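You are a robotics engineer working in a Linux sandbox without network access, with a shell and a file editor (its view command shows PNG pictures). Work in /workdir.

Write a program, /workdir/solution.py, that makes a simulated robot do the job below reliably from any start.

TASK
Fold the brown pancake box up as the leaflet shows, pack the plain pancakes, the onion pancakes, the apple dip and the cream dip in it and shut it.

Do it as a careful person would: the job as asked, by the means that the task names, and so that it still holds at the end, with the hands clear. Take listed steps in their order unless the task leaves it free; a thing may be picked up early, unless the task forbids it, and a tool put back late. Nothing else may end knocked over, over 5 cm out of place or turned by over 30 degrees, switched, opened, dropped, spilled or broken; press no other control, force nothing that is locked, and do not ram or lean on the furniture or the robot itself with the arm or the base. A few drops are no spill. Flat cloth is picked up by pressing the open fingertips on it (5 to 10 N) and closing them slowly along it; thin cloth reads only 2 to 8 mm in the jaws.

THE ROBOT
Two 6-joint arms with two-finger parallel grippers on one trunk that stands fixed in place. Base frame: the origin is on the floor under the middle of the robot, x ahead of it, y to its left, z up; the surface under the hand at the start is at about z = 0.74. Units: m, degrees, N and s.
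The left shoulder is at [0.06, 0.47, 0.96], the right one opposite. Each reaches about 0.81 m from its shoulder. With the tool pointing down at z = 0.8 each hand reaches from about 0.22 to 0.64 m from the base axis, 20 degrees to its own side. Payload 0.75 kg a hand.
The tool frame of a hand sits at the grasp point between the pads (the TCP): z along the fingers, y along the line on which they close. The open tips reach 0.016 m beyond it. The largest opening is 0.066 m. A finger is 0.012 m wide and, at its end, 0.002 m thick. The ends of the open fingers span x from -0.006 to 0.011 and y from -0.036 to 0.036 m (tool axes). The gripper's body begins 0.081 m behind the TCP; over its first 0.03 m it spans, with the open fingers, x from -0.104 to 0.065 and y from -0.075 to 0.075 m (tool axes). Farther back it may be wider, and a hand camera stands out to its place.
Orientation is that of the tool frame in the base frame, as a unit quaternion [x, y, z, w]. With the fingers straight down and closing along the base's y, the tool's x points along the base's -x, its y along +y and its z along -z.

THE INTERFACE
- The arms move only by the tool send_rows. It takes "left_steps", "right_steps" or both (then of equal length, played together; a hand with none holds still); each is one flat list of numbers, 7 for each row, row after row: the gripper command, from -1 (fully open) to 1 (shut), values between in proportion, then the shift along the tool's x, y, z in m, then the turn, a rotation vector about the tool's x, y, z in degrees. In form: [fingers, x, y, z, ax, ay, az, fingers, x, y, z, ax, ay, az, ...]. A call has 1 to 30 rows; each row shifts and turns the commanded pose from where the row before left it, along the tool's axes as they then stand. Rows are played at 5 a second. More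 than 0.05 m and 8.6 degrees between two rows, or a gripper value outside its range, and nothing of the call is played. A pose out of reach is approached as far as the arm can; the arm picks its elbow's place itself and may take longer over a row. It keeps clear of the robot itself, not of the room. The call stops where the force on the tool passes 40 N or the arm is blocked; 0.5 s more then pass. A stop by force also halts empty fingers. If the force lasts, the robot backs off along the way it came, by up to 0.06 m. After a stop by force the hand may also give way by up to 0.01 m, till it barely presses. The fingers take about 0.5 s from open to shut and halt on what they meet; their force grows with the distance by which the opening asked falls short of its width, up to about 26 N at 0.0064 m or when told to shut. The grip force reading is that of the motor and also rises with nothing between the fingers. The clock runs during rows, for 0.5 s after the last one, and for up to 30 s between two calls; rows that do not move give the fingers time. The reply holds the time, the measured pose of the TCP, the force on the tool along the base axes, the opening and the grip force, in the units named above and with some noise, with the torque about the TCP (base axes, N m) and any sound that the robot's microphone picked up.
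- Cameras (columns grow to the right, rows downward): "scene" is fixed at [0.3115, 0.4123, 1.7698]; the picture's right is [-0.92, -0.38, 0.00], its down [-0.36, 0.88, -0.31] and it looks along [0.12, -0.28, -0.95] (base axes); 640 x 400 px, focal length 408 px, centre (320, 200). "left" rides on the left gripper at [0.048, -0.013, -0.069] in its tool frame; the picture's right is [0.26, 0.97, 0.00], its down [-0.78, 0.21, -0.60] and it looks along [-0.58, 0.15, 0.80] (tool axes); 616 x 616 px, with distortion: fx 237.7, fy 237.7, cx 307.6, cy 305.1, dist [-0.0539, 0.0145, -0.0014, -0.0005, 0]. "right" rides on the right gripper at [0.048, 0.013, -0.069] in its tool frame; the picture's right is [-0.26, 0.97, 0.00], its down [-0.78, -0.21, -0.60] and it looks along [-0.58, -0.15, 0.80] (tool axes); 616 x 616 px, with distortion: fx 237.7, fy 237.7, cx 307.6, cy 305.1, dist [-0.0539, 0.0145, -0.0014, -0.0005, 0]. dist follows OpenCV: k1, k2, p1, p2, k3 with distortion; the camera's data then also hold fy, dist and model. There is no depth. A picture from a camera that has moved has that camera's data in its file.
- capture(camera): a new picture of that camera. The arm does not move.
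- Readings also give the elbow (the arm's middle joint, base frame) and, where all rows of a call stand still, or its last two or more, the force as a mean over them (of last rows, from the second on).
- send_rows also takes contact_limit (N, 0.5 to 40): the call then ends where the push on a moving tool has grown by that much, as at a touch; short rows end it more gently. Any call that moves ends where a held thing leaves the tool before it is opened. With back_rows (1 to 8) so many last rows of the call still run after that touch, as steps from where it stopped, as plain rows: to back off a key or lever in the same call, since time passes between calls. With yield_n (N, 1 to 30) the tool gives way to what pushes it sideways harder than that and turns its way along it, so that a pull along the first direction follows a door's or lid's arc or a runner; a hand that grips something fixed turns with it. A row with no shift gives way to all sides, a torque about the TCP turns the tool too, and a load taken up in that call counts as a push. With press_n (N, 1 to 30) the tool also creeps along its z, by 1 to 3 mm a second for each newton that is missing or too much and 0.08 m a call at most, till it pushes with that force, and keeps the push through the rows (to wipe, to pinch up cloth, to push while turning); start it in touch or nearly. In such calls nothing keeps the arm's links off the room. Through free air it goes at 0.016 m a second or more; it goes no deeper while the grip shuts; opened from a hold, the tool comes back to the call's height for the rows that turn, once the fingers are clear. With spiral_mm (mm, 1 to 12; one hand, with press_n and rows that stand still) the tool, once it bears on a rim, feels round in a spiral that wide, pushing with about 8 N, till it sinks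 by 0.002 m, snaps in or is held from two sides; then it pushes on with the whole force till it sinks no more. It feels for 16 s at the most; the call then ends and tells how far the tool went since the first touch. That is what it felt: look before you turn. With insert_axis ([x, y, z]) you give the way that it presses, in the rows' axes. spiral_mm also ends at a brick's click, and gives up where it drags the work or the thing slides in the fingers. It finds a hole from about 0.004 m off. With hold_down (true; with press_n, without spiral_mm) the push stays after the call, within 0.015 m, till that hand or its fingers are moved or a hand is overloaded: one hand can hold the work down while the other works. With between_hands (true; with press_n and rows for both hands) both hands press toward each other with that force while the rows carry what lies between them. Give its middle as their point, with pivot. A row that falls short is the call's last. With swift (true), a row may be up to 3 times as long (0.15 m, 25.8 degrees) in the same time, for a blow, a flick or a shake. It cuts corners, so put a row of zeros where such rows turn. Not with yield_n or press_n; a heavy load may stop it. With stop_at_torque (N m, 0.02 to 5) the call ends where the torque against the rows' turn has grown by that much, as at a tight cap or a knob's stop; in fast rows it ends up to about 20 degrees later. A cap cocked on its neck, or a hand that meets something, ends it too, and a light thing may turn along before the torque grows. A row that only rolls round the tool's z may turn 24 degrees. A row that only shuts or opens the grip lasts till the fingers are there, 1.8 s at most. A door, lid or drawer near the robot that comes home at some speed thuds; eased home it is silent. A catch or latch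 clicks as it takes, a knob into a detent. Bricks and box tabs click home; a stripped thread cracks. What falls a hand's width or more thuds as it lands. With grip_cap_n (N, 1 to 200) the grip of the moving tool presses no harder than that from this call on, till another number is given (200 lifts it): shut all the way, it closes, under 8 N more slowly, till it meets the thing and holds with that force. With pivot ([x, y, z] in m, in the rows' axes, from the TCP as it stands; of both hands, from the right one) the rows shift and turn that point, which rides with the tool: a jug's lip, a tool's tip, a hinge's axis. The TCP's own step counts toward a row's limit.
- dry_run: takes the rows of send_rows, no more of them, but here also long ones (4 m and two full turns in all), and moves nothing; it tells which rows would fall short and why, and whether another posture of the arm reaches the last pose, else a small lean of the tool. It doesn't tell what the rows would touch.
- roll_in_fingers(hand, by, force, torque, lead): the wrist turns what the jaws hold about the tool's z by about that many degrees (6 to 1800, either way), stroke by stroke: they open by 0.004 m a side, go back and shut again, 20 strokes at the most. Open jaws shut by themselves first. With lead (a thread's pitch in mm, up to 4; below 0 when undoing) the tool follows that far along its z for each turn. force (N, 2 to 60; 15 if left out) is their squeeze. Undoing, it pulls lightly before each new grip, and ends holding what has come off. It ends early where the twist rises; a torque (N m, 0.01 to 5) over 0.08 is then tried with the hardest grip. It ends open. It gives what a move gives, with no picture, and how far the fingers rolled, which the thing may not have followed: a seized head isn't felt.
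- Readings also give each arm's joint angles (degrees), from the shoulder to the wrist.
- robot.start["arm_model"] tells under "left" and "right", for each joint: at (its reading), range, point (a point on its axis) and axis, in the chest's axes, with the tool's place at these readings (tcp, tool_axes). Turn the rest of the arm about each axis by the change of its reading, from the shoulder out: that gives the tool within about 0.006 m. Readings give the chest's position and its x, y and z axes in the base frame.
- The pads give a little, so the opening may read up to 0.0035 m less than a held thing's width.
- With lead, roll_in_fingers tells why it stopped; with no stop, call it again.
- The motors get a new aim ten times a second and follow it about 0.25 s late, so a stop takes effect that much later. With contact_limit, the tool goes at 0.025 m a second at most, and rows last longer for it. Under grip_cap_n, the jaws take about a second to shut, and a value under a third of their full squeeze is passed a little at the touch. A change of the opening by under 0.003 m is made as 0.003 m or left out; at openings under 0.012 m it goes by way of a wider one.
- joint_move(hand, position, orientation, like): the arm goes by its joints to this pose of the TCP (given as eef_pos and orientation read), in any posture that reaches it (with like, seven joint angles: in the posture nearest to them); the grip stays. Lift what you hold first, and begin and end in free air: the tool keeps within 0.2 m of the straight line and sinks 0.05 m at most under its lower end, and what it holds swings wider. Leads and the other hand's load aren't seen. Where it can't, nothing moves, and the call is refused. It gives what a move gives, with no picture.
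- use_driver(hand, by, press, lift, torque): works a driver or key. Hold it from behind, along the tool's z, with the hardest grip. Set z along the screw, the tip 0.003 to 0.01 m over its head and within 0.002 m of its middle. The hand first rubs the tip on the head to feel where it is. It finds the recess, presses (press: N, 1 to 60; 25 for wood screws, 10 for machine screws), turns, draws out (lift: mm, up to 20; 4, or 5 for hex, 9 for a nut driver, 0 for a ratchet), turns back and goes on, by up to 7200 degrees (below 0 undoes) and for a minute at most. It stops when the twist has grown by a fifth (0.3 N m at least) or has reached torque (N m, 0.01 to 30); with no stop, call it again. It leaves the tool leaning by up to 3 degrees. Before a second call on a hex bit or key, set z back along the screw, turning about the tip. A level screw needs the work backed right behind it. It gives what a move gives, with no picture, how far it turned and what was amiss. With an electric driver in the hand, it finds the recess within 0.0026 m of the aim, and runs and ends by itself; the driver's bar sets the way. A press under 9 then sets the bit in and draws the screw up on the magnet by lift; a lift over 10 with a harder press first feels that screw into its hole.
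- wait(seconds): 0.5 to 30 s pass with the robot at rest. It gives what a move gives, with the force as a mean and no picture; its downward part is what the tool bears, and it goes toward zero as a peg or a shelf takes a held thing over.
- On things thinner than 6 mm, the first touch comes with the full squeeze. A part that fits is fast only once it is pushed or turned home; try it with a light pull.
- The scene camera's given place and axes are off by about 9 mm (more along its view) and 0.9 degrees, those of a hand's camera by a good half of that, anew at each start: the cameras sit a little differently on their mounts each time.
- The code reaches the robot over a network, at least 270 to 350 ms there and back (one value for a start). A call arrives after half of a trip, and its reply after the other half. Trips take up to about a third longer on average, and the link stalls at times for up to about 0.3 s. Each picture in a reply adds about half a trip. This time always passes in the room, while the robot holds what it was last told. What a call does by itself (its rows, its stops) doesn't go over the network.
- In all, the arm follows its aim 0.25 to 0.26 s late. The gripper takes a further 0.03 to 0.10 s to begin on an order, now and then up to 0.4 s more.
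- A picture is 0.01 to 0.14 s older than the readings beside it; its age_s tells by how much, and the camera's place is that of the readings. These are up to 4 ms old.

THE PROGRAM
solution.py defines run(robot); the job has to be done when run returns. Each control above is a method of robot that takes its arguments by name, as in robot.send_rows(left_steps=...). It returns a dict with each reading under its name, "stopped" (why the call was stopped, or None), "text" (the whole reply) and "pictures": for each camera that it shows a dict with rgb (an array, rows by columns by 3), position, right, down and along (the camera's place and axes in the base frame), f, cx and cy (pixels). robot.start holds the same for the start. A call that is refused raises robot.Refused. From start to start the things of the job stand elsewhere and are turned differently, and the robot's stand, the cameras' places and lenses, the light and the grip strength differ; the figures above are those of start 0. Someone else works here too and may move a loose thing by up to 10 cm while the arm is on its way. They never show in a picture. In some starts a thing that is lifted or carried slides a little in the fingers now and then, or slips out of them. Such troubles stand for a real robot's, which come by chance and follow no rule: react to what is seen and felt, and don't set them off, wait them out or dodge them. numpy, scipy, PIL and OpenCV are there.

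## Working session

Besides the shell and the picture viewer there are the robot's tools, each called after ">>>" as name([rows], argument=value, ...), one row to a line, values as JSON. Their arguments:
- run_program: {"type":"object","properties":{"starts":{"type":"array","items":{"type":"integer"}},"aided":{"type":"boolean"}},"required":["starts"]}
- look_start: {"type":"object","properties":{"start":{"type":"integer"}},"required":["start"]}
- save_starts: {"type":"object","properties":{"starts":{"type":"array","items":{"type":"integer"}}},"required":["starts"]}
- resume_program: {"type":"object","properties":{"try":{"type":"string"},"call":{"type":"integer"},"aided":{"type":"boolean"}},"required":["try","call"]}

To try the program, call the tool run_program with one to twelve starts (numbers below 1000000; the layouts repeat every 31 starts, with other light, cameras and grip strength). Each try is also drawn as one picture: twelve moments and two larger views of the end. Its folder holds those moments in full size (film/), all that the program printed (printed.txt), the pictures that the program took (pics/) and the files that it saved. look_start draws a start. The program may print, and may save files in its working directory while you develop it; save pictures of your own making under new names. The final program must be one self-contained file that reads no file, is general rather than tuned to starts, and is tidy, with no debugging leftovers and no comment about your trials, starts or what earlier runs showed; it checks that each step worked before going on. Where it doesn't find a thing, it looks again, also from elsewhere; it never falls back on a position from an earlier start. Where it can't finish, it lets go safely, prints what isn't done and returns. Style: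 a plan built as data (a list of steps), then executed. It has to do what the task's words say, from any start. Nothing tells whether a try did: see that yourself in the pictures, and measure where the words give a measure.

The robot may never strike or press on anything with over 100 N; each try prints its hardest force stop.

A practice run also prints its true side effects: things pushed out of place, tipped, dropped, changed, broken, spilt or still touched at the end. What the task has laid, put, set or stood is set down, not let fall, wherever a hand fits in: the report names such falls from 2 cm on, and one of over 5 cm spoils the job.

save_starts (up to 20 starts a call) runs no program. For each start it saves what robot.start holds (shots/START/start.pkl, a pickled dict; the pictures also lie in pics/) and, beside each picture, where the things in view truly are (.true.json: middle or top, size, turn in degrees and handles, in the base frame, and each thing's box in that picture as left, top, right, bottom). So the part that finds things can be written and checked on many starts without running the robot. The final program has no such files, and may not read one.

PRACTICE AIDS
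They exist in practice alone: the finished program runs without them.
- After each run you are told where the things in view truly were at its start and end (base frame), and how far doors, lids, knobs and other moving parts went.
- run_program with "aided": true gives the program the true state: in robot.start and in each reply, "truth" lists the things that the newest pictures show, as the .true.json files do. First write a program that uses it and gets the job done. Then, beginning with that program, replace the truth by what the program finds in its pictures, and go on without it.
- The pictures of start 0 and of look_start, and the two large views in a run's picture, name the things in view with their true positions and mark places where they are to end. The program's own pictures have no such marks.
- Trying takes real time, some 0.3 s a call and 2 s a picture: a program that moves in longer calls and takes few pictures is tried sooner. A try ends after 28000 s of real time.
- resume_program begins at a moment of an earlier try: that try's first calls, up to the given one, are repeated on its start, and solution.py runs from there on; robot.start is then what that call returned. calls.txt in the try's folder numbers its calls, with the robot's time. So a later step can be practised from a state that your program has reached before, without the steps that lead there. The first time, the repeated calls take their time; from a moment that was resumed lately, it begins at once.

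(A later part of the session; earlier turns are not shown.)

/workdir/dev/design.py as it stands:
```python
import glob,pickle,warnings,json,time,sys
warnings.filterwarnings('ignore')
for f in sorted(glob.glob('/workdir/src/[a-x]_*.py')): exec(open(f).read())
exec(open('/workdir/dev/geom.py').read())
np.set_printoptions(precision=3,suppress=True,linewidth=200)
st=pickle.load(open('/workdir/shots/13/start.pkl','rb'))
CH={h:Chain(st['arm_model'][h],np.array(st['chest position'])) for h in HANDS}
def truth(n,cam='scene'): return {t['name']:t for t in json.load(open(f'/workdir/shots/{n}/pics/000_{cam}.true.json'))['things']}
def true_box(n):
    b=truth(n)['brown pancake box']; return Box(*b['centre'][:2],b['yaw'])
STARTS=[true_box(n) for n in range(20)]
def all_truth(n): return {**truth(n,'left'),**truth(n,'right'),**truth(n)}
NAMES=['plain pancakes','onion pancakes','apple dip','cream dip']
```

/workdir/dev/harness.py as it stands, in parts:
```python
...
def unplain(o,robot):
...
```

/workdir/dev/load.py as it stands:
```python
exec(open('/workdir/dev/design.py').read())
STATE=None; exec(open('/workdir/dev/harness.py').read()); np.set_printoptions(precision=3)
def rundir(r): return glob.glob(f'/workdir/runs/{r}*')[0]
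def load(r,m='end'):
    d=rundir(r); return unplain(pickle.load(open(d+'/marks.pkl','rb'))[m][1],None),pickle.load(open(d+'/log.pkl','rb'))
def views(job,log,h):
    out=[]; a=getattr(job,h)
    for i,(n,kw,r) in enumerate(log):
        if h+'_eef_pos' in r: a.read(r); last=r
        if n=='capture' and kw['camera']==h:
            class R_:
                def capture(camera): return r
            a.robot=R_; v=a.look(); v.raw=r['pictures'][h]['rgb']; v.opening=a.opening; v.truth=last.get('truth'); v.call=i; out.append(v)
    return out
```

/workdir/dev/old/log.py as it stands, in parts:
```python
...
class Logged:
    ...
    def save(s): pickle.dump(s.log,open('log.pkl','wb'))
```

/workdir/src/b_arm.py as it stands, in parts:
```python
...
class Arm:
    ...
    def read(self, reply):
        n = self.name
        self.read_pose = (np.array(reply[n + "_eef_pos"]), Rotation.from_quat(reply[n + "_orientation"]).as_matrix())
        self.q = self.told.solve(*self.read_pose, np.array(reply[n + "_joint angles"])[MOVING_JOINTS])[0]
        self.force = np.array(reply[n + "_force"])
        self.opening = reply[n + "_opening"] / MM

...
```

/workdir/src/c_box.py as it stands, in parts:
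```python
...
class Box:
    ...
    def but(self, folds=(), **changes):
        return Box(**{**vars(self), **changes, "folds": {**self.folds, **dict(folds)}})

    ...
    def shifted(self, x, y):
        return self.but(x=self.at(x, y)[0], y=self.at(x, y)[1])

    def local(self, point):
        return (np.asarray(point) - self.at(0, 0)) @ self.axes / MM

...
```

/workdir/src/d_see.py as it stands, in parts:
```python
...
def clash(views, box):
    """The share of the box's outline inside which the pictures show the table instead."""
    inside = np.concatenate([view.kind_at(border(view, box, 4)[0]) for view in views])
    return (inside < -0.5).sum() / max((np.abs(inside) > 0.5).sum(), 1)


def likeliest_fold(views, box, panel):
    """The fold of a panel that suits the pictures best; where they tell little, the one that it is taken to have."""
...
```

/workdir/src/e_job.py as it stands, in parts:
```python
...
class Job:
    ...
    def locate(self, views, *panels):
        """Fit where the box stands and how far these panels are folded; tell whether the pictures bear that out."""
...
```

```bash
cd /workdir && sed -E 's/ (lbe|lfe|rbe|rfe|low|row)=(89|90)//g; s/ (lwt|rwt)=9[45]//g; s/ (liw|riw)=8[3-6]//g; s/ [bf]w[=~](8[89]|9[01])//g' runs/059*/printed.txt | cut -c1-190 | sed -n '71,$p'
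```

```text
#300 over l(-63,-20,80) e(0.0,-0.3,2.9) F(-3,3,8) op0.0 | d(-1,-7,-0) rbe=91 riw=66 rwt=14
#301 ironed l(-59,-19,74) e(1.1,0.5,1.9) F(1,4,24) op0.0 | d(-1,-7,-0) rbe=91 riw=34 rwt=77
#302 off l(-118,-19,100) e(1.8,0.7,0.4) F(2,-9,-8) op0.0 | d(-1,-7,-0) rbe=91 rfe=87 riw=34 row=50 rwt=41
== 24 roll the right inner wall down #302 t=840 d(-1,-7,-0) rbe=91 rfe=87 riw=34 row=50 rwt=41
#305 rolled l(-65,-19,30) e(0.9,1.0,0.6) F(-7,8,4) op45.2 | d(-1,-7,-0) rbe=91 riw=59 row=88 rwt=82
#306 low l(-75,-17,20) e(2.1,2.9,0.8) F(-5,8,4) op39.5 | d(-1,-7,-0) riw=64 rwt=93
#307 STOP stopped in row 4 (left hand): the held thing left the tool; the commanded pose is now the measured one
#309 closed l(-93,-19,26) e(2.5,0.9,1.1) F(2,-1,4) op22.2 | d(-1,-6,-1) riw=106 rwt=70
#310 squeezed l(-92,-19,26) e(3.4,1.3,1.3) F(-3,7,6) op15.6 | d(-0,-6,-0) riw=113 rwt=67
#312 STOP stopped in row 4 (left hand): the held thing left the tool; the commanded pose is now the measured one
#314 seated l(-99,-20,16) e(0.6,0.5,-0.8) F(0,-0,6) op9.5 | d(-1,-6,-1) riw=103 rwt=77
#316 off l(-102,-28,112) e(-1.6,2.6,-3.4) F(1,-0,-6) op39.5 | d(-0,-6,-1) riw=102 rwt=77
== 25 press the right tabs home #316 t=871 d(-0,-6,-1) riw=102 rwt=77
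#320 NOTE heard: click, click
#320 pressed l(-96,-16,66) e(2.1,-1.2,2.0) F(0,0,34) op43.3 | d(-0,-7,-1) riw=90 rwt=90
== 26 turn the box back #322 t=885 d(-0,-7,-1) rwt=90
  fit [ 0.5 -0.6 -0.2] [0.2 0.2 0.2] 135 clash 0.00
#330 looked l(-201,-19,121) e(-0.3,-0.5,0.8) F(1,-2,2) op65.5 | d(-1,-7,-1) riw=89 rwt=90
#333 gripped l(-100,-21,35) e(0.0,-0.5,-1.5) F(1,-5,5) op8.4 | d(-1,-7,-1) riw=90 rwt=90
#336 carried l(-100,-21,42) e(-0.3,-0.6,0.3) F(-12,9,-6) op8.4 | d(-1,-9,0) tilt1 riw=90 rwt=90
#339 down l(-100,-31,94) e(0.2,-1.0,-0.8) F(0,1,-6) op30.4 | d(-2,-9,0) riw=90 rwt=89
  fit [-2.7  1.3  0. ] [0.2 0.2 0.1] 128 clash 0.00
#345 looked l(-199,-18,121) e(-0.5,-1.2,1.3) F(1,1,3) op65.9 | d(-1,-6,-0) rwt=89
== 27 fetch the plain pancakes #345 t=942 d(-1,-6,-0) rwt=89
tubs {'plain pancakes': array([ 0.42, -0.05,  0.74]), 'onion pancakes': array([ 0.46, -0.17,  0.74]), 'apple dip': array([ 0.49, -0.08,  0.74]), 'cream dip': array([ 0.38, -0.14,  0.74])}
spot plain pancakes 90 [ 0.42 -0.05  0.74] 2
spot plain pancakes 40 [ 0.42 -0.05  0.74] 0
#353 around r(254,-18,22) e(-0.5,-0.0,0.0) F(10,-8,4) op65.5 | d(-1,-6,-0) riw=90 rwt=89
#354 gripped r(254,-16,22) e(-0.8,2.5,0.2) F(4,-4,2) op48.8 | d(-1,-6,-0) riw=90 rwt=89
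#356 above r(77,-137,58) e(0.6,0.6,-1.8) F(20,-8,1) op47.3 | d(-1,-6,-0) riw=90 rwt=89
#358 down r(76,-138,18) e(-0.5,-0.3,1.4) F(15,-6,6) op47.3 | d(-1,-6,-0) riw=90 rwt=89
#360 off r(99,-149,103) e(-0.8,-0.6,-0.2) F(-19,8,-3) op61.4 | d(-1,-6,-0) riw=90 rwt=89
== 28 pack the plain pancakes #361 t=976 d(-1,-6,-0)
spot plain pancakes 90 [0.28 0.12 0.74] 1
spot plain pancakes 40 [0.28 0.12 0.74] 0
#368 around l(79,-138,19) e(1.3,0.9,1.3) F(3,-0,3) op65.9 | d(-1,-6,-0) riw=90 rwt=89
#369 gripped l(78,-138,18) e(0.1,1.1,-0.2) F(1,-1,5) op47.9 | d(-1,-6,-0) riw=90 rwt=89
#371 above l(-36,35,93) e(-1.2,-0.4,1.5) F(8,8,-6) op47.1 | d(-1,-6,-0)
#373 down l(-36,34,21) e(-1.2,-0.8,0.8) F(-6,-6,8) op47.1 | d(-1,-6,-0) riw=90
#375 off l(-34,-4,102) e(0.9,-0.8,0.2) F(7,7,-6) op61.2 | d(-1,-6,-0) rwt=89
in box {'plain pancakes': array([-36.79,  32.67])}
== 29 fetch the onion pancakes #377 t=1012 d(-1,-6,-0)
spot onion pancakes 90 [ 0.46 -0.17  0.74] 1
spot onion pancakes 40 [ 0.46 -0.17  0.74] 1
#383 around r(378,14,21) e(0.5,-0.1,-0.6) F(5,-7,4) op65.9 | d(-1,-6,-0)
#384 gripped r(377,16,22) e(-0.1,1.5,-0.4) F(4,-3,4) op49.0 | d(-1,-6,-0)
#386 above r(77,-139,58) e(0.6,-1.2,-1.8) F(21,-10,1) op48.8 | d(-1,-6,-0) riw=90 rwt=89
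#388 down r(77,-140,17) e(-0.2,-1.6,0.0) F(16,-7,7) op48.8 | d(-1,-6,-0) riw=90 rwt=89
#390 off r(94,-148,102) e(-3.0,-1.0,-2.7) F(-22,10,-4) op61.9 | d(-1,-6,-0) riw=90 rwt=89
== 30 pack the onion pancakes #391 t=1044 d(-1,-6,-0)
spot onion pancakes 90 [0.28 0.12 0.74] 2
spot onion pancakes 40 [0.28 0.12 0.74] 1
#397 around l(76,-140,19) e(0.1,-0.6,0.5) F(2,1,4) op65.9 | d(-1,-6,-0) riw=90 rwt=89
#398 gripped l(75,-139,17) e(-0.8,-0.1,-0.7) F(2,1,3) op48.6 | d(-1,-6,-0) riw=90 rwt=89
#400 above l(35,36,92) e(-0.5,1.4,-0.2) F(6,4,-4) op48.6 | d(-1,-6,-0) riw=90 rwt=89
#402 down l(34,35,20) e(-0.8,-0.1,0.3) F(-1,-2,4) op48.6 | d(-1,-6,-0) riw=90 rwt=89
#404 off l(36,-1,102) e(1.5,1.7,0.9) F(9,8,-7) op61.7 | d(-1,-6,-0) riw=90 rwt=89
in box {'plain pancakes': array([-35.79,  32.6 ]), 'onion pancakes': array([34.46, 33.66])}
== 31 fetch the apple dip #406 t=1075 d(-1,-6,-0)
spot apple dip 90 [ 0.49 -0.08  0.74] 0
spot apple dip 40 [ 0.49 -0.08  0.74] 0
#412 around r(288,58,22) e(-1.2,0.1,-0.3) F(9,-9,4) op65.9 | d(-1,-6,-0)
#413 gripped r(287,59,22) e(-2.3,1.2,0.0) F(7,-8,3) op51.7 | d(-1,-6,-0)
#415 above r(77,-137,59) e(0.3,0.8,-1.2) F(19,-8,2) op51.7 | d(-1,-6,-0) riw=90 rwt=89
#417 down r(77,-138,18) e(0.2,-0.3,1.2) F(-2,1,5) op51.7 | d(-1,-6,-0) riw=90 rwt=89
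#419 off r(100,-150,101) e(-2.6,-0.5,-1.6) F(-18,8,-4) op61.7 | d(-1,-6,-0) riw=90 rwt=89
== 32 pack the apple dip #420 t=1106 d(-1,-6,-0)
spot apple dip 90 [0.28 0.12 0.74] 2
spot apple dip 40 [0.28 0.12 0.74] 1
#426 around l(81,-139,19) e(1.2,0.4,0.8) F(2,0,3) op65.7 | d(-1,-6,-0) riw=90 rwt=89
#427 gripped l(80,-139,18) e(0.6,0.4,0.1) F(1,1,6) op50.7 | d(-1,-6,-0) riw=90 rwt=89
#429 above l(-34,-27,92) e(1.2,1.5,-0.2) F(2,2,-4) op50.7 | d(-1,-6,-0) riw=90 rwt=89
#431 down l(-36,-27,21) e(-0.7,1.5,0.9) F(1,-1,4) op50.7 | d(-1,-6,-0) riw=90 rwt=89
#433 off l(-36,-29,109) e(-0.5,0.1,-0.9) F(-0,-1,-8) op61.7 | d(-1,-6,-0) rwt=89
in box {'plain pancakes': array([-35.79,  32.6 ]), 'onion pancakes': array([33.46, 33.73]), 'apple dip': array([-36.03, -27.53])}
== 33 fetch the cream dip #435 t=1136 d(-1,-6,-0)
spot cream dip 90 [ 0.38 -0.14  0.74] 0
spot cream dip 40 [ 0.38 -0.14  0.74] 0
#441 around r(339,-60,22) e(-1.8,-2.8,-0.2) F(6,-7,4) op65.7 | d(-1,-6,-0)
#442 gripped r(338,-58,22) e(-3.1,-0.6,0.1) F(2,-2,5) op51.7 | d(-1,-6,-0)
#444 above r(76,-140,59) e(-0.8,-2.0,-0.9) F(22,-8,2) op51.5 | d(-1,-6,-0) riw=90 rwt=89
#446 down r(74,-140,19) e(-2.9,-2.3,1.8) F(8,-5,8) op51.7 | d(-1,-6,-0) riw=90 rwt=89
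#448 off r(93,-148,105) e(-3.4,-1.5,0.3) F(-21,10,-4) op61.6 | d(-1,-6,-0) riw=90 rwt=89
== 34 pack the cream dip #449 t=1166 d(-1,-6,-0)
spot cream dip 90 [0.28 0.12 0.74] 4
spot cream dip 40 [0.28 0.12 0.74] 0
#455 around l(75,-140,19) e(0.7,0.5,1.2) F(1,0,4) op65.7 | d(-1,-6,-0) riw=90 rwt=89
#456 gripped l(75,-140,19) e(0.6,0.4,1.0) F(0,1,6) op51.5 | d(-1,-6,-0) riw=90 rwt=89
#458 above l(35,-29,94) e(0.3,-0.3,1.6) F(-8,-8,-0) op51.3 | d(-1,-6,-0) riw=90 rwt=89
#460 down l(36,-28,22) e(1.2,0.9,1.6) F(3,2,7) op51.5 | d(-1,-6,-0) riw=90 rwt=89
#462 off l(34,-29,111) e(-1.5,0.1,1.4) F(-0,1,-6) op61.4 | d(-1,-6,-0) riw=90 rwt=89
in box {'plain pancakes': array([-34.86,  31.54]), 'onion pancakes': array([34.46, 33.66]), 'apple dip': array([-36.03, -27.53]), 'cream dip': array([ 36.07, -28.61])}
== 35 look at the box #464 t=1197 d(-1,-6,-0)
  fit [-0.1 -0.2 -0. ] [0.2 0.2 0.1] 142 clash 0.00
#469 looked l(-200,-19,124) e(-0.1,1.4,3.6) F(1,3,4) op65.9 | d(-1,-6,-0)
== 36 hold the box #469 t=1209 d(-1,-6,-0)
#472 hold r(84,-10,60) e(-2.0,1.4,-3.1) F(-4,3,19) op0.0 | d(-1,-6,-0) rwt=93
== 37 bend the lid's end flap #472 t=1218 d(-1,-6,-0) rwt=93
#475 gripped l(-63,70,232) e(-1.3,-0.9,2.5) F(-1,2,5) op1.7 | d(-1,-6,-0)
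#477 bent l(-64,45,181) e(-1.7,-0.3,-0.3) F(-3,-6,7) op1.9 | d(0,-6,-0) tf=123
#478 eased l(-63,41,208) e(-1.3,0.7,1.1) F(-0,-3,-2) op1.7 | d(0,-6,-0) tf=75
#480 off l(-108,5,219) e(0.4,1.2,2.0) F(3,7,-6) op23.8 | d(0,-6,-0) tf=65
== 38 bend the lid's left wing #480 t=1239 d(0,-6,-0) tf=65
#482 behind l(-126,90,116) e(1.6,2.6,2.7) F(-1,2,5) op49.8 | d(0,-6,-0)
#483 swung 15 l(-129,51,112) e(2.5,-2.8,-0.3) F(-2,8,-7) op50.3 | d(0,-6,-0) llw=18
#484 swung 30 l(-125,42,111) e(2.6,-3.4,-0.7) F(-5,9,-9) op50.2 | d(0,-7,-0) llw=32
#485 swung 50 l(-116,33,111) e(2.8,-3.4,-0.5) F(-4,10,-10) op50.2 | d(0,-7,-0) llw=52
#486 swung 90 l(-89,27,115) e(5.3,-3.5,1.6) F(-3,3,-9) op50.0 | d(0,-7,-0) llw=98
#487 swung 130 l(-67,44,120) e(1.0,1.6,3.8) F(-3,-6,2) op49.8 | d(0,-7,-0) llw=134
#488 swung 166 l(-57,68,118) e(-2.2,3.1,3.1) F(-2,-9,5) op49.6 | d(0,-7,-0) llw=166 l=-7
#489 eased l(-101,32,115) e(1.2,0.6,1.5) F(1,-6,5) op49.8 | d(0,-7,-0) llw=88
== 39 change hands #490 t=1268 d(0,-7,-0) llw=88
  fit [-0.2 -0.3  0.3] [0.2 0.1 0.2] 187 clash 0.00
#497 looked l(199,-15,121) e(-1.0,4.0,0.8) F(-1,3,3) op65.7 | d(-0,-7,-0) llw=88 tf=64
== 40 hold the box #497 t=1281 d(-0,-7,-0) llw=88 tf=64
#500 hold l(86,-9,62) e(0.2,1.6,-0.5) F(-3,1,19) op0.0 | d(-0,-7,-0) llw=88 tf=64
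== 41 bend the lid's right wing #500 t=1288 d(-0,-7,-0) llw=88 tf=64
#502 behind r(-125,85,111) e(2.4,-3.2,-2.7) F(-9,-10,4) op49.8 | d(-0,-7,-0) llw=88
#503 swung 15 r(-125,48,108) e(6.1,-6.4,-4.4) F(7,15,-9) op50.3 | d(-1,-11,-2) llw=88 rlw=13
#504 swung 30 r(-122,40,108) e(5.6,-5.4,-2.9) F(5,14,-9) op50.3 | d(-0,-15,-4) llw=88 rlw=12
#505 swung 50 r(-117,37,110) e(2.1,-0.1,-1.4) F(0,7,-7) op50.3 | d(-1,-18,-5) llw=88 rlw=10
#506 swung 90 r(-95,36,114) e(-0.7,5.7,0.5) F(-13,-6,4) op50.3 | d(-1,-21,-7) llw=88 rlw=3
#507 swung 130 r(-78,57,118) e(-9.5,13.9,1.9) F(-15,-10,6) op49.8 | d(-2,-20,-6) llw=88 l=2 rlw=2
#508 swung 166 r(-77,96,114) e(-22.8,30.9,-0.0) F(-13,-9,8) op49.8 | d(-4,-16,-4) llw=88 l=-3 rlw=-6
#509 eased r(-102,35,113) e(0.5,3.6,-0.3) F(12,10,-7) op50.0 | d(-4,-23,-8) llw=88 rlw=2
== 42 change hands #510 t=1319 d(-4,-24,-8) llw=88
  fit [-17.3   1.   -8. ] [0.2 0.2 0.2] 144 clash 0.02
#517 looked l(-196,-28,124) e(-0.8,2.3,3.7) F(0,0,3) op65.9 | d(-0,-7,-0) llw=88 tf=64
== 43 hold the box #517 t=1332 d(-0,-7,-0) llw=88 tf=64
#520 hold r(98,-15,62) e(-3.2,0.4,-3.7) F(5,-3,23) op0.0 | d(-0,-7,-0) llw=88
== 44 lower the lid #520 t=1340 d(-0,-7,-0) llw=88
#522 behind l(-18,94,177) e(1.6,1.4,4.3) F(1,1,4) op0.0 | d(-0,-7,-0) llw=88 tf=64
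#523 broken l(-18,31,169) e(1.5,-1.0,0.9) F(7,14,1) op0.0 | d(-0,-7,-0) llw=88 l=20 tf=64
#524 lowered l(-19,-6,148) e(0.8,6.0,9.4) F(5,13,6) op0.0 | d(-0,-8,-0) llw=88 l=42 rlw=-35 tf=64
#525 far l(-20,-29,112) e(0.4,2.2,2.6) F(1,4,7) op0.0 | d(-0,-8,-0) llw=88 l=64 rlw=-50 tf=64
#526 eased l(-20,14,161) e(0.4,-0.6,0.7) F(-6,-9,-2) op0.0 | d(-0,-8,-0) llw=88 l=56 rlw=-41 tf=64
== 45 shut the lid #527 t=1368 d(-0,-8,-0) l=56 rlw=-41 tf=64
#529 astride l(-19,-3,133) e(1.1,0.2,0.8) F(7,12,-2) op54.5 | d(-0,-8,-0) llw=88 l=56 rlw=-41 tf=64
#530 astride l(-18,-9,129) e(1.6,-1.4,2.0) F(5,5,2) op49.0 | d(-0,-8,-0) llw=88 l=59 rlw=-45 tf=83
#531 astride l(-18,-16,122) e(2.0,-3.9,0.6) F(5,3,2) op44.3 | d(-0,-8,-0) llw=88 l=68 rlw=-50 tf=98
#532 astride l(-18,-22,110) e(2.4,-2.9,-0.0) F(2,-3,8) op44.1 | d(-0,-8,-0) llw=89 l=75 rlw=-57 tf=99
#533 astride l(-17,-26,102) e(3.2,-2.3,1.2) F(-2,-6,4) op41.2 | d(-0,-8,-0) llw=89 l=75 rlw=-56 tf=99
#534 astride l(-18,-28,91) e(1.8,-0.9,0.4) F(-3,-5,3) op41.4 | d(-0,-8,-0) llw=89 l=77 rlw=-60 tf=98
#535 freed l(-21,-26,85) e(-0.8,2.3,1.3) F(-4,-3,4) op65.9 | d(-0,-8,-0) llw=89 l=78 rlw=-62 tf=98
#536 down l(-21,-29,67) e(-1.3,1.0,-1.2) F(0,0,7) op65.7 | d(-0,-8,-0) l=89 rlw=-69 tf=91
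#537 pushed l(-21,-29,66) e(-1.3,0.8,-2.3) F(-1,-1,11) op65.9 | d(-0,-8,-0) l=89 rlw=-69 tf=90
#538 off l(-20,-35,118) e(0.3,-0.1,-0.3) F(-0,0,-7) op65.5 | d(-0,-8,-0) l=89 rlw=-69 tf=91
== 46 let go #538 t=1389 d(-0,-8,-0) l=89 rlw=-69 tf=91
  fit [-2.2 15.1 -1.2] [0.1 0.2 0.1] 345 clash 0.00 lid 84+-0
#544 looked l(-184,-20,120) e(1.0,0.7,0.2) F(-1,3,3) op65.5 | d(-1,-4,-0) llw=89 rlw=-38
TROUBLE the lid stands at 84 degrees
== end  #544 t=1402 d(-1,-4,-0) llw=89 rlw=-38
```

View /workdir/runs/059_start2/film.png

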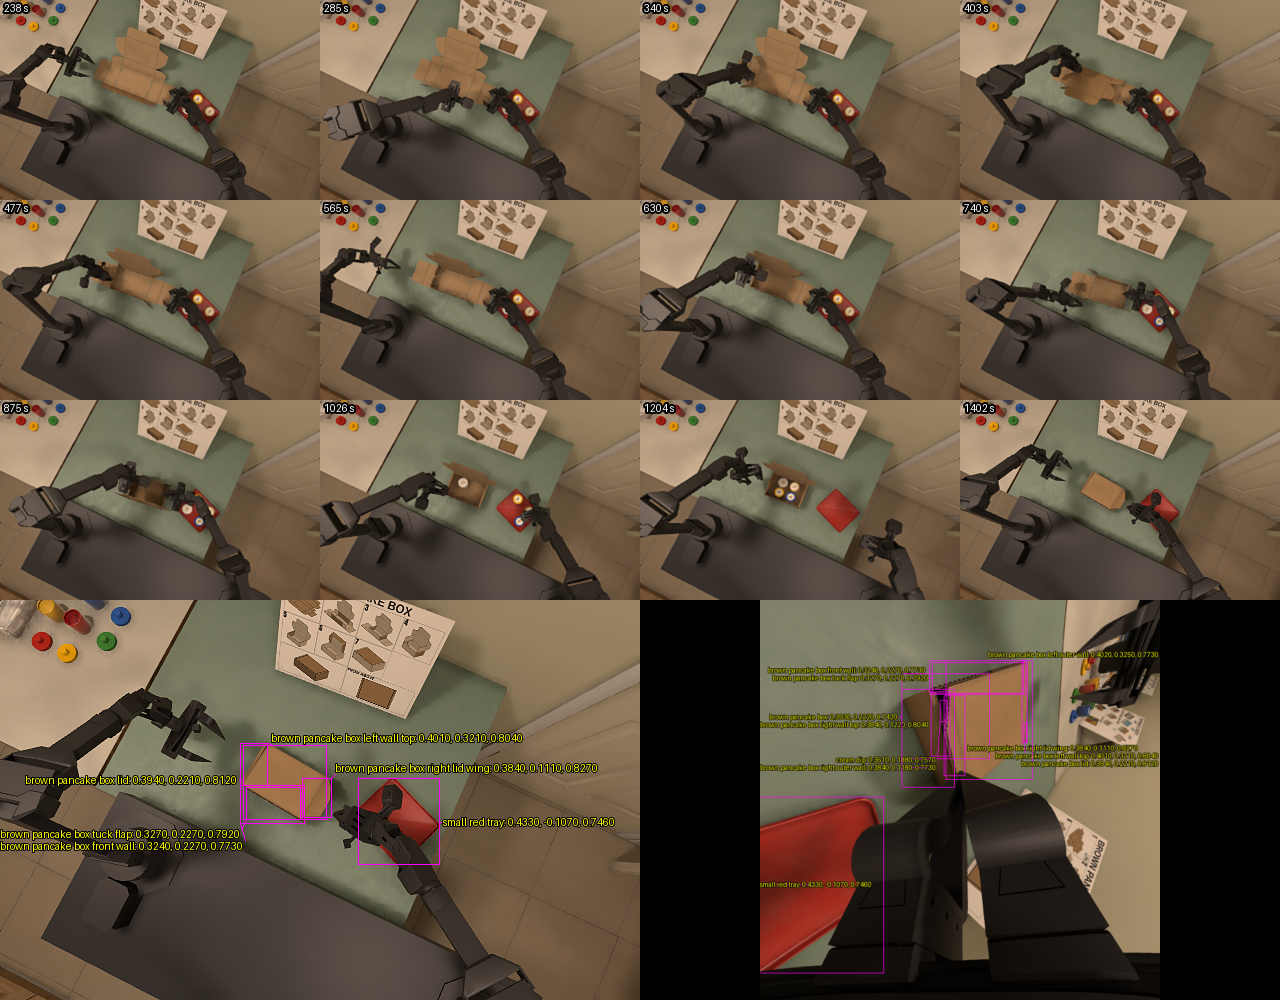

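```bash
cd /workdir
cat > dev/t_w.py <<'E'
exec(open('/workdir/dev/load.py').read())
d=rundir('059'); M=pickle.load(open(d+'/marks.pkl','rb')); log=pickle.load(open(d+'/log.pkl','rb')); base=M['end'][0]-(len(log)-1)
def at(m,h='left'):
    j=unplain(M[m][1],None); n=M[m][0]-base
    return j,views(j,log[:n+1][-22:],h)
j,V=at('43'); V=V[-2:]
for p in ('right wing','left wing','tuck'): print(p,[(q,likeliest_fold(V,j.box.but({'right wing':0,p:q}),p)) for q in (0,92)])
j.locate(V,'left wing','right wing','tuck')
ims=[v.raw for v in V]
j,V=at('31'); b=j.box
for v in V[-3:]:
    ims.append(v.raw)
    for sh in [(0,0),(6,0),(0,8),(20,0),(0,-20),(40,40),(-60,20)]:
        j.box=b.shifted(*sh); c=clash([v],j.box); ok=j.locate([v]); print(sh,'clash %.2f'%c,ok,b.local(j.box.at(0,0)).round(1))
j,V=at('end'); ims.append(V[-1].raw)
from PIL import Image
Image.fromarray(np.vstack([np.hstack(ims[:3]),np.hstack(ims[3:6])])).resize((1386,924)).save('/tmp/w.png')
E
python3 dev/t_w.py
```

```text
right wing [(0, 0), (92, 92)]
left wing [(0, 105), (92, 105)]
tuck [(0, 0), (92, 92)]
  fit [-0.   0.  -0.1] [0.2 0.2 0.2] 142 clash 0.02 left wing 92+-8 right wing 92+-8 tuck 75+-8
  fit [-0.6 -1.3  0.5] [0.3 0.2 0.3] 47 clash 0.00
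(0, 0) clash 0.00 True [ 1.3 -0.6  0. ]
  fit [-1.   4.7  0.5] [0.3 0.2 0.3] 47 clash 0.00
(6, 0) clash 0.29 True [ 1.3 -0.7  0. ]
  fit [-8.6 -1.9  0.5] [0.3 0.2 0.3] 48 clash 0.00
(0, 8) clash 0.00 True [ 1.3 -0.7  0. ]
  fit [-0.5 -0.3  0.5] [0.8 8.  0.7] 30 clash 0.59
(20, 0) clash 0.56 False [20. -0.  0.]
  fit [19.3  0.1  0.5] [0.3 0.2 0.3] 47 clash 0.00
(0, -20) clash 0.64 True [ 1.3 -0.7  0. ]
  fit [0. 0. 0.] [8. 8. 4.] 0 clash 0.47
(40, 40) clash 0.47 False [40. 40.  0.]
  fit [-20.8  -1.7   0.2] [0.8 8.  0.7] 29 clash 0.00
(-60, 20) clash 0.00 False [-60.  20.   0.]
  fit [-0.6 -1.4  0.3] [0.3 0.6 0.7] 24 clash 0.00
(0, 0) clash 0.00 False [0. 0. 0.]
  fit [-1.   4.5  0.2] [0.3 0.7 0.8] 21 clash 0.00
(6, 0) clash 0.11 False [6. 0. 0.]
  fit [-8.5 -1.9  0.4] [0.4 0.7 0.8] 20 clash 0.00
(0, 8) clash 0.00 False [0. 8. 0.]
  fit [-0.6 -0.2  0.1] [1.1 8.  1.5] 11 clash 0.49
(20, 0) clash 0.47 False [20. -0.  0.]
  fit [ 0.3 -1.2  0.7] [8.  0.9 1.2] 7 clash 0.81
(0, -20) clash 0.81 False [ -0. -20.   0.]
  fit [0. 0. 0.] [8. 8. 4.] 0 clash 0.28
(40, 40) clash 0.28 False [40. 40.  0.]
  fit [0. 0. 0.] [8. 8. 4.] 0 clash 0.00
(-60, 20) clash 0.00 False [-60.  20.   0.]
  fit [-0.4 -1.8  0.3] [0.3 0.2 0.2] 55 clash 0.00
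(0, 0) clash 0.00 True [ 1.8 -0.5  0. ]
  fit [-0.8  4.1  0.3] [0.3 0.2 0.2] 56 clash 0.00
(6, 0) clash 0.21 True [ 1.8 -0.5  0. ]
  fit [-8.4 -2.4  0.3] [0.3 0.2 0.2] 55 clash 0.00
(0, 8) clash 0.00 True [ 1.8 -0.5  0. ]
  fit [-1.8 18.1  0.3] [0.3 0.2 0.2] 56 clash 0.00
(20, 0) clash 0.55 True [ 1.8 -0.5  0. ]
  fit [19.5 -0.4  0.3] [0.3 0.2 0.2] 56 clash 0.00
(0, -20) clash 0.59 True [ 1.8 -0.6  0. ]
  fit [-0.   0.1  0. ] [8.  2.8 3.8] 1 clash 0.39
(40, 40) clash 0.39 False [40. 40.  0.]
  fit [-12.   -0.1  -3.7] [2.3 8.  1.7] 6 clash 0.00
(-60, 20) clash 0.00 False [-60.  20.   0.]
```

View /tmp/w.png

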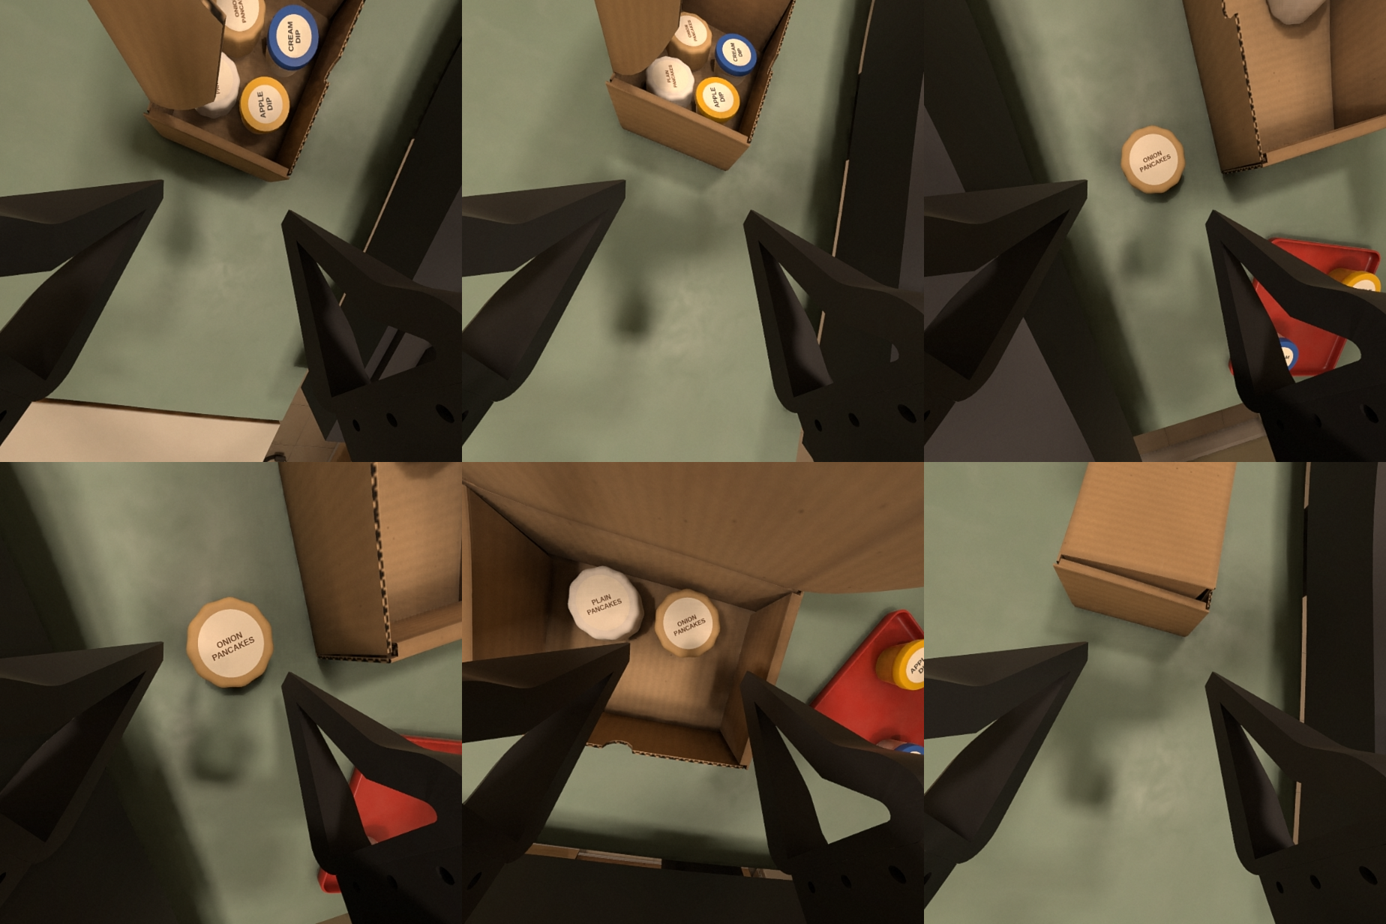

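```bash
cd /workdir; ls; wc -l src/*; cat mk.py; cat dev/harness.py; cat ex/full.py
```

```text
__pycache__
dev
ex
mk.py
pics
runs
shots
solution.py
src
start0
   85 src/a_base.py
  267 src/b_arm.py
  115 src/c_box.py
  218 src/d_see.py
   48 src/d_tubs.py
   90 src/e_job.py
  333 src/f_fold.py
   86 src/g_pack.py
  105 src/h_lid.py
   69 src/i_plan.py
 1416 total
#!/usr/bin/env python3
# mk.py exp.py [run mark]
import sys,glob,pickle,base64,zlib,py_compile
src=''.join(open(f).read() for f in sorted(glob.glob('/workdir/src/[a-y]_*.py')))
state=None
if len(sys.argv)>2:
    d=glob.glob(f'/workdir/runs/{sys.argv[2]}*')[0]; m=pickle.load(open(d+'/marks.pkl','rb'))[sys.argv[3]]
    state=base64.b64encode(zlib.compress(pickle.dumps(m))).decode(); print('resume',d.split('/')[-1],'call',m[0])
open('/workdir/solution.py','w').write(src+f'STATE={state!r}\n'+open('/workdir/dev/harness.py').read()+open(sys.argv[1]).read())
py_compile.compile('/workdir/solution.py',doraise=True)
# ======== dev harness
import pickle,base64,zlib,re as _re
np.set_printoptions(precision=2,suppress=True,linewidth=220)
class Logged:
    def __init__(s,robot,base):
        s._r=robot; s.start=robot.start; s.Refused=robot.Refused; s.log=[('start',{},robot.start)]; s.n=base; s.T={}; s.seen=[]; s.clock=robot.start.get('clock',0); s.upd(robot.start)
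    def upd(s,r):
        s.clock=r.get('clock',s.clock)
        if 'truth' in r: s.seen=[]
        for t in r.get('truth',[]): n=t['name'].replace('brown pancake box','').strip() or 'box'; s.T[n]=t; s.seen.append(n)
    def __getattr__(s,name):
        f=getattr(s._r,name)
        def call(**kw):
            r=f(**kw); s.n+=1; s.log.append((name,kw,r)); s.upd(r)
            if r.get('stopped'): print(f'#{s.n} STOP',r['stopped'][:200])
            for l in r.get('text','').splitlines():
                if _re.search('reach|sound|click|heard|thud',l) and name!='capture': print(f'#{s.n} NOTE',l[:200])
            return r
        return call
def plain(o):
    if isinstance(o,Logged): return '@robot'
    if type(o).__name__ in ('Arm','Chain','Pose','Box','Job','Folder','Packer','Closer','Tub'): return {'@':type(o).__name__,**{k:plain(v) for k,v in vars(o).items() if k!='partner'}}
    if isinstance(o,dict): return {k:plain(v) for k,v in o.items()}
    if isinstance(o,(list,tuple)): return type(o)(plain(v) for v in o)
    return None if type(o).__name__=='View' else o
def unplain(o,robot):
    if isinstance(o,str) and o=='@robot': return robot
    if isinstance(o,dict) and '@' in o:
        x=object.__new__(TOP() if o['@'] in ('Job','Folder','Packer','Closer') else globals()[o['@']]); vars(x).update({k:unplain(v,robot) for k,v in o.items() if k!='@'})
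        if o['@']=='Box': vars(x).setdefault('mirror',1)
        if o['@']=='Arm': vars(x).setdefault('unsure',True); vars(x).setdefault('clicks',0)
        if isinstance(x,Job): x.left.partner,x.right.partner=x.right,x.left
        return x
    if isinstance(o,dict): return {k:unplain(v,robot) for k,v in o.items()}
    if isinstance(o,(list,tuple)): return type(o)(unplain(v,robot) for v in o)
    return o
MARKS={}; J=None; HIDE=[]
def TOP(): return Closer
def mark(name,what=''): MARKS[name]=(J.robot.n,plain(J)); print(f'== {name} {what} #{J.robot.n} t={J.robot.clock:.0f}',state())
def true_box():
    b=J.robot.T['box']; return Box(*b['centre'][:2],b['yaw'],{n:tf(n) for n in PANELS})
def tf(n):
    n={'tuck':'tuck flap'}.get(n,n).replace('outer','outer wall').replace('inner','inner wall').replace('rim','wall top').replace('wing','lid wing')
    return J.robot.T.get(n,{}).get('now',0.0)
def state():
    r=J.robot
    if 'box' not in r.T or J.box is None: return ''
    W=''
    for w in ('back','front'):
        for n in (f'left {w} ear',f'right {w} ear'):
            if n in r.seen and f'{w} wall' not in r.seen:
                a=np.array(r.T[n]['axis'])@turn(UP,r.T['box']['yaw']); a=a*np.sign(a[2]+1e-9); W+=f"{w[0]}w~{np.degrees(np.arctan2(a[2],a[1]*(1 if w=='back' else -1))):.0f} "; break
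    b=r.T['box']; d=(np.array([*b['centre'][:2],0])-J.box.at(0,0))@turn(UP,-82)/MM
    return f"d({d[0]:.0f},{d[1]:.0f},{(b['yaw']-J.box.yaw+180)%360-180:.0f}) "+(f"tilt{b['tilt']} " if b['tilt'] else '')+W+' '.join(f"{''.join(w[0] for w in n.split())}={r.T[n]['now']:.0f}" for n in sorted(r.seen) if abs(r.T[n].get('now',0))>1.5 and not any(w in n for w in HIDE))
def say(label,arm=None):
    a=arm or J.left; B=J.box.axes; f=lambda v,k=0: '('+','.join(f'{x:.{k}f}' for x in v)+')'
    print(f"#{J.robot.n} {label} {a.name[0]}{f(J.box.local(a.point(a.goal.at)))} e{f(a.miss@B/MM,1)} F{f(a.force@B)} op{a.opening:.1f} |",state())
def run(robot):
    global J
    base,saved=pickle.loads(zlib.decompress(base64.b64decode(STATE))) if STATE else (0,None)
    robot=Logged(robot,base); J=unplain(saved,robot) if saved else TOP()(robot)
    try: main(J)
    except Trouble as e: print('TROUBLE',e)
    finally: mark('end'); pickle.dump(robot.log,open('log.pkl','wb')); pickle.dump(MARKS,open('marks.pkl','wb'))
def main(j):
    for i in range(getattr(j,'next',0),len(PLAN)):
        j.next=i; mark(f'{i}',PLAN[i].what); perform(j,PLAN[i])
```

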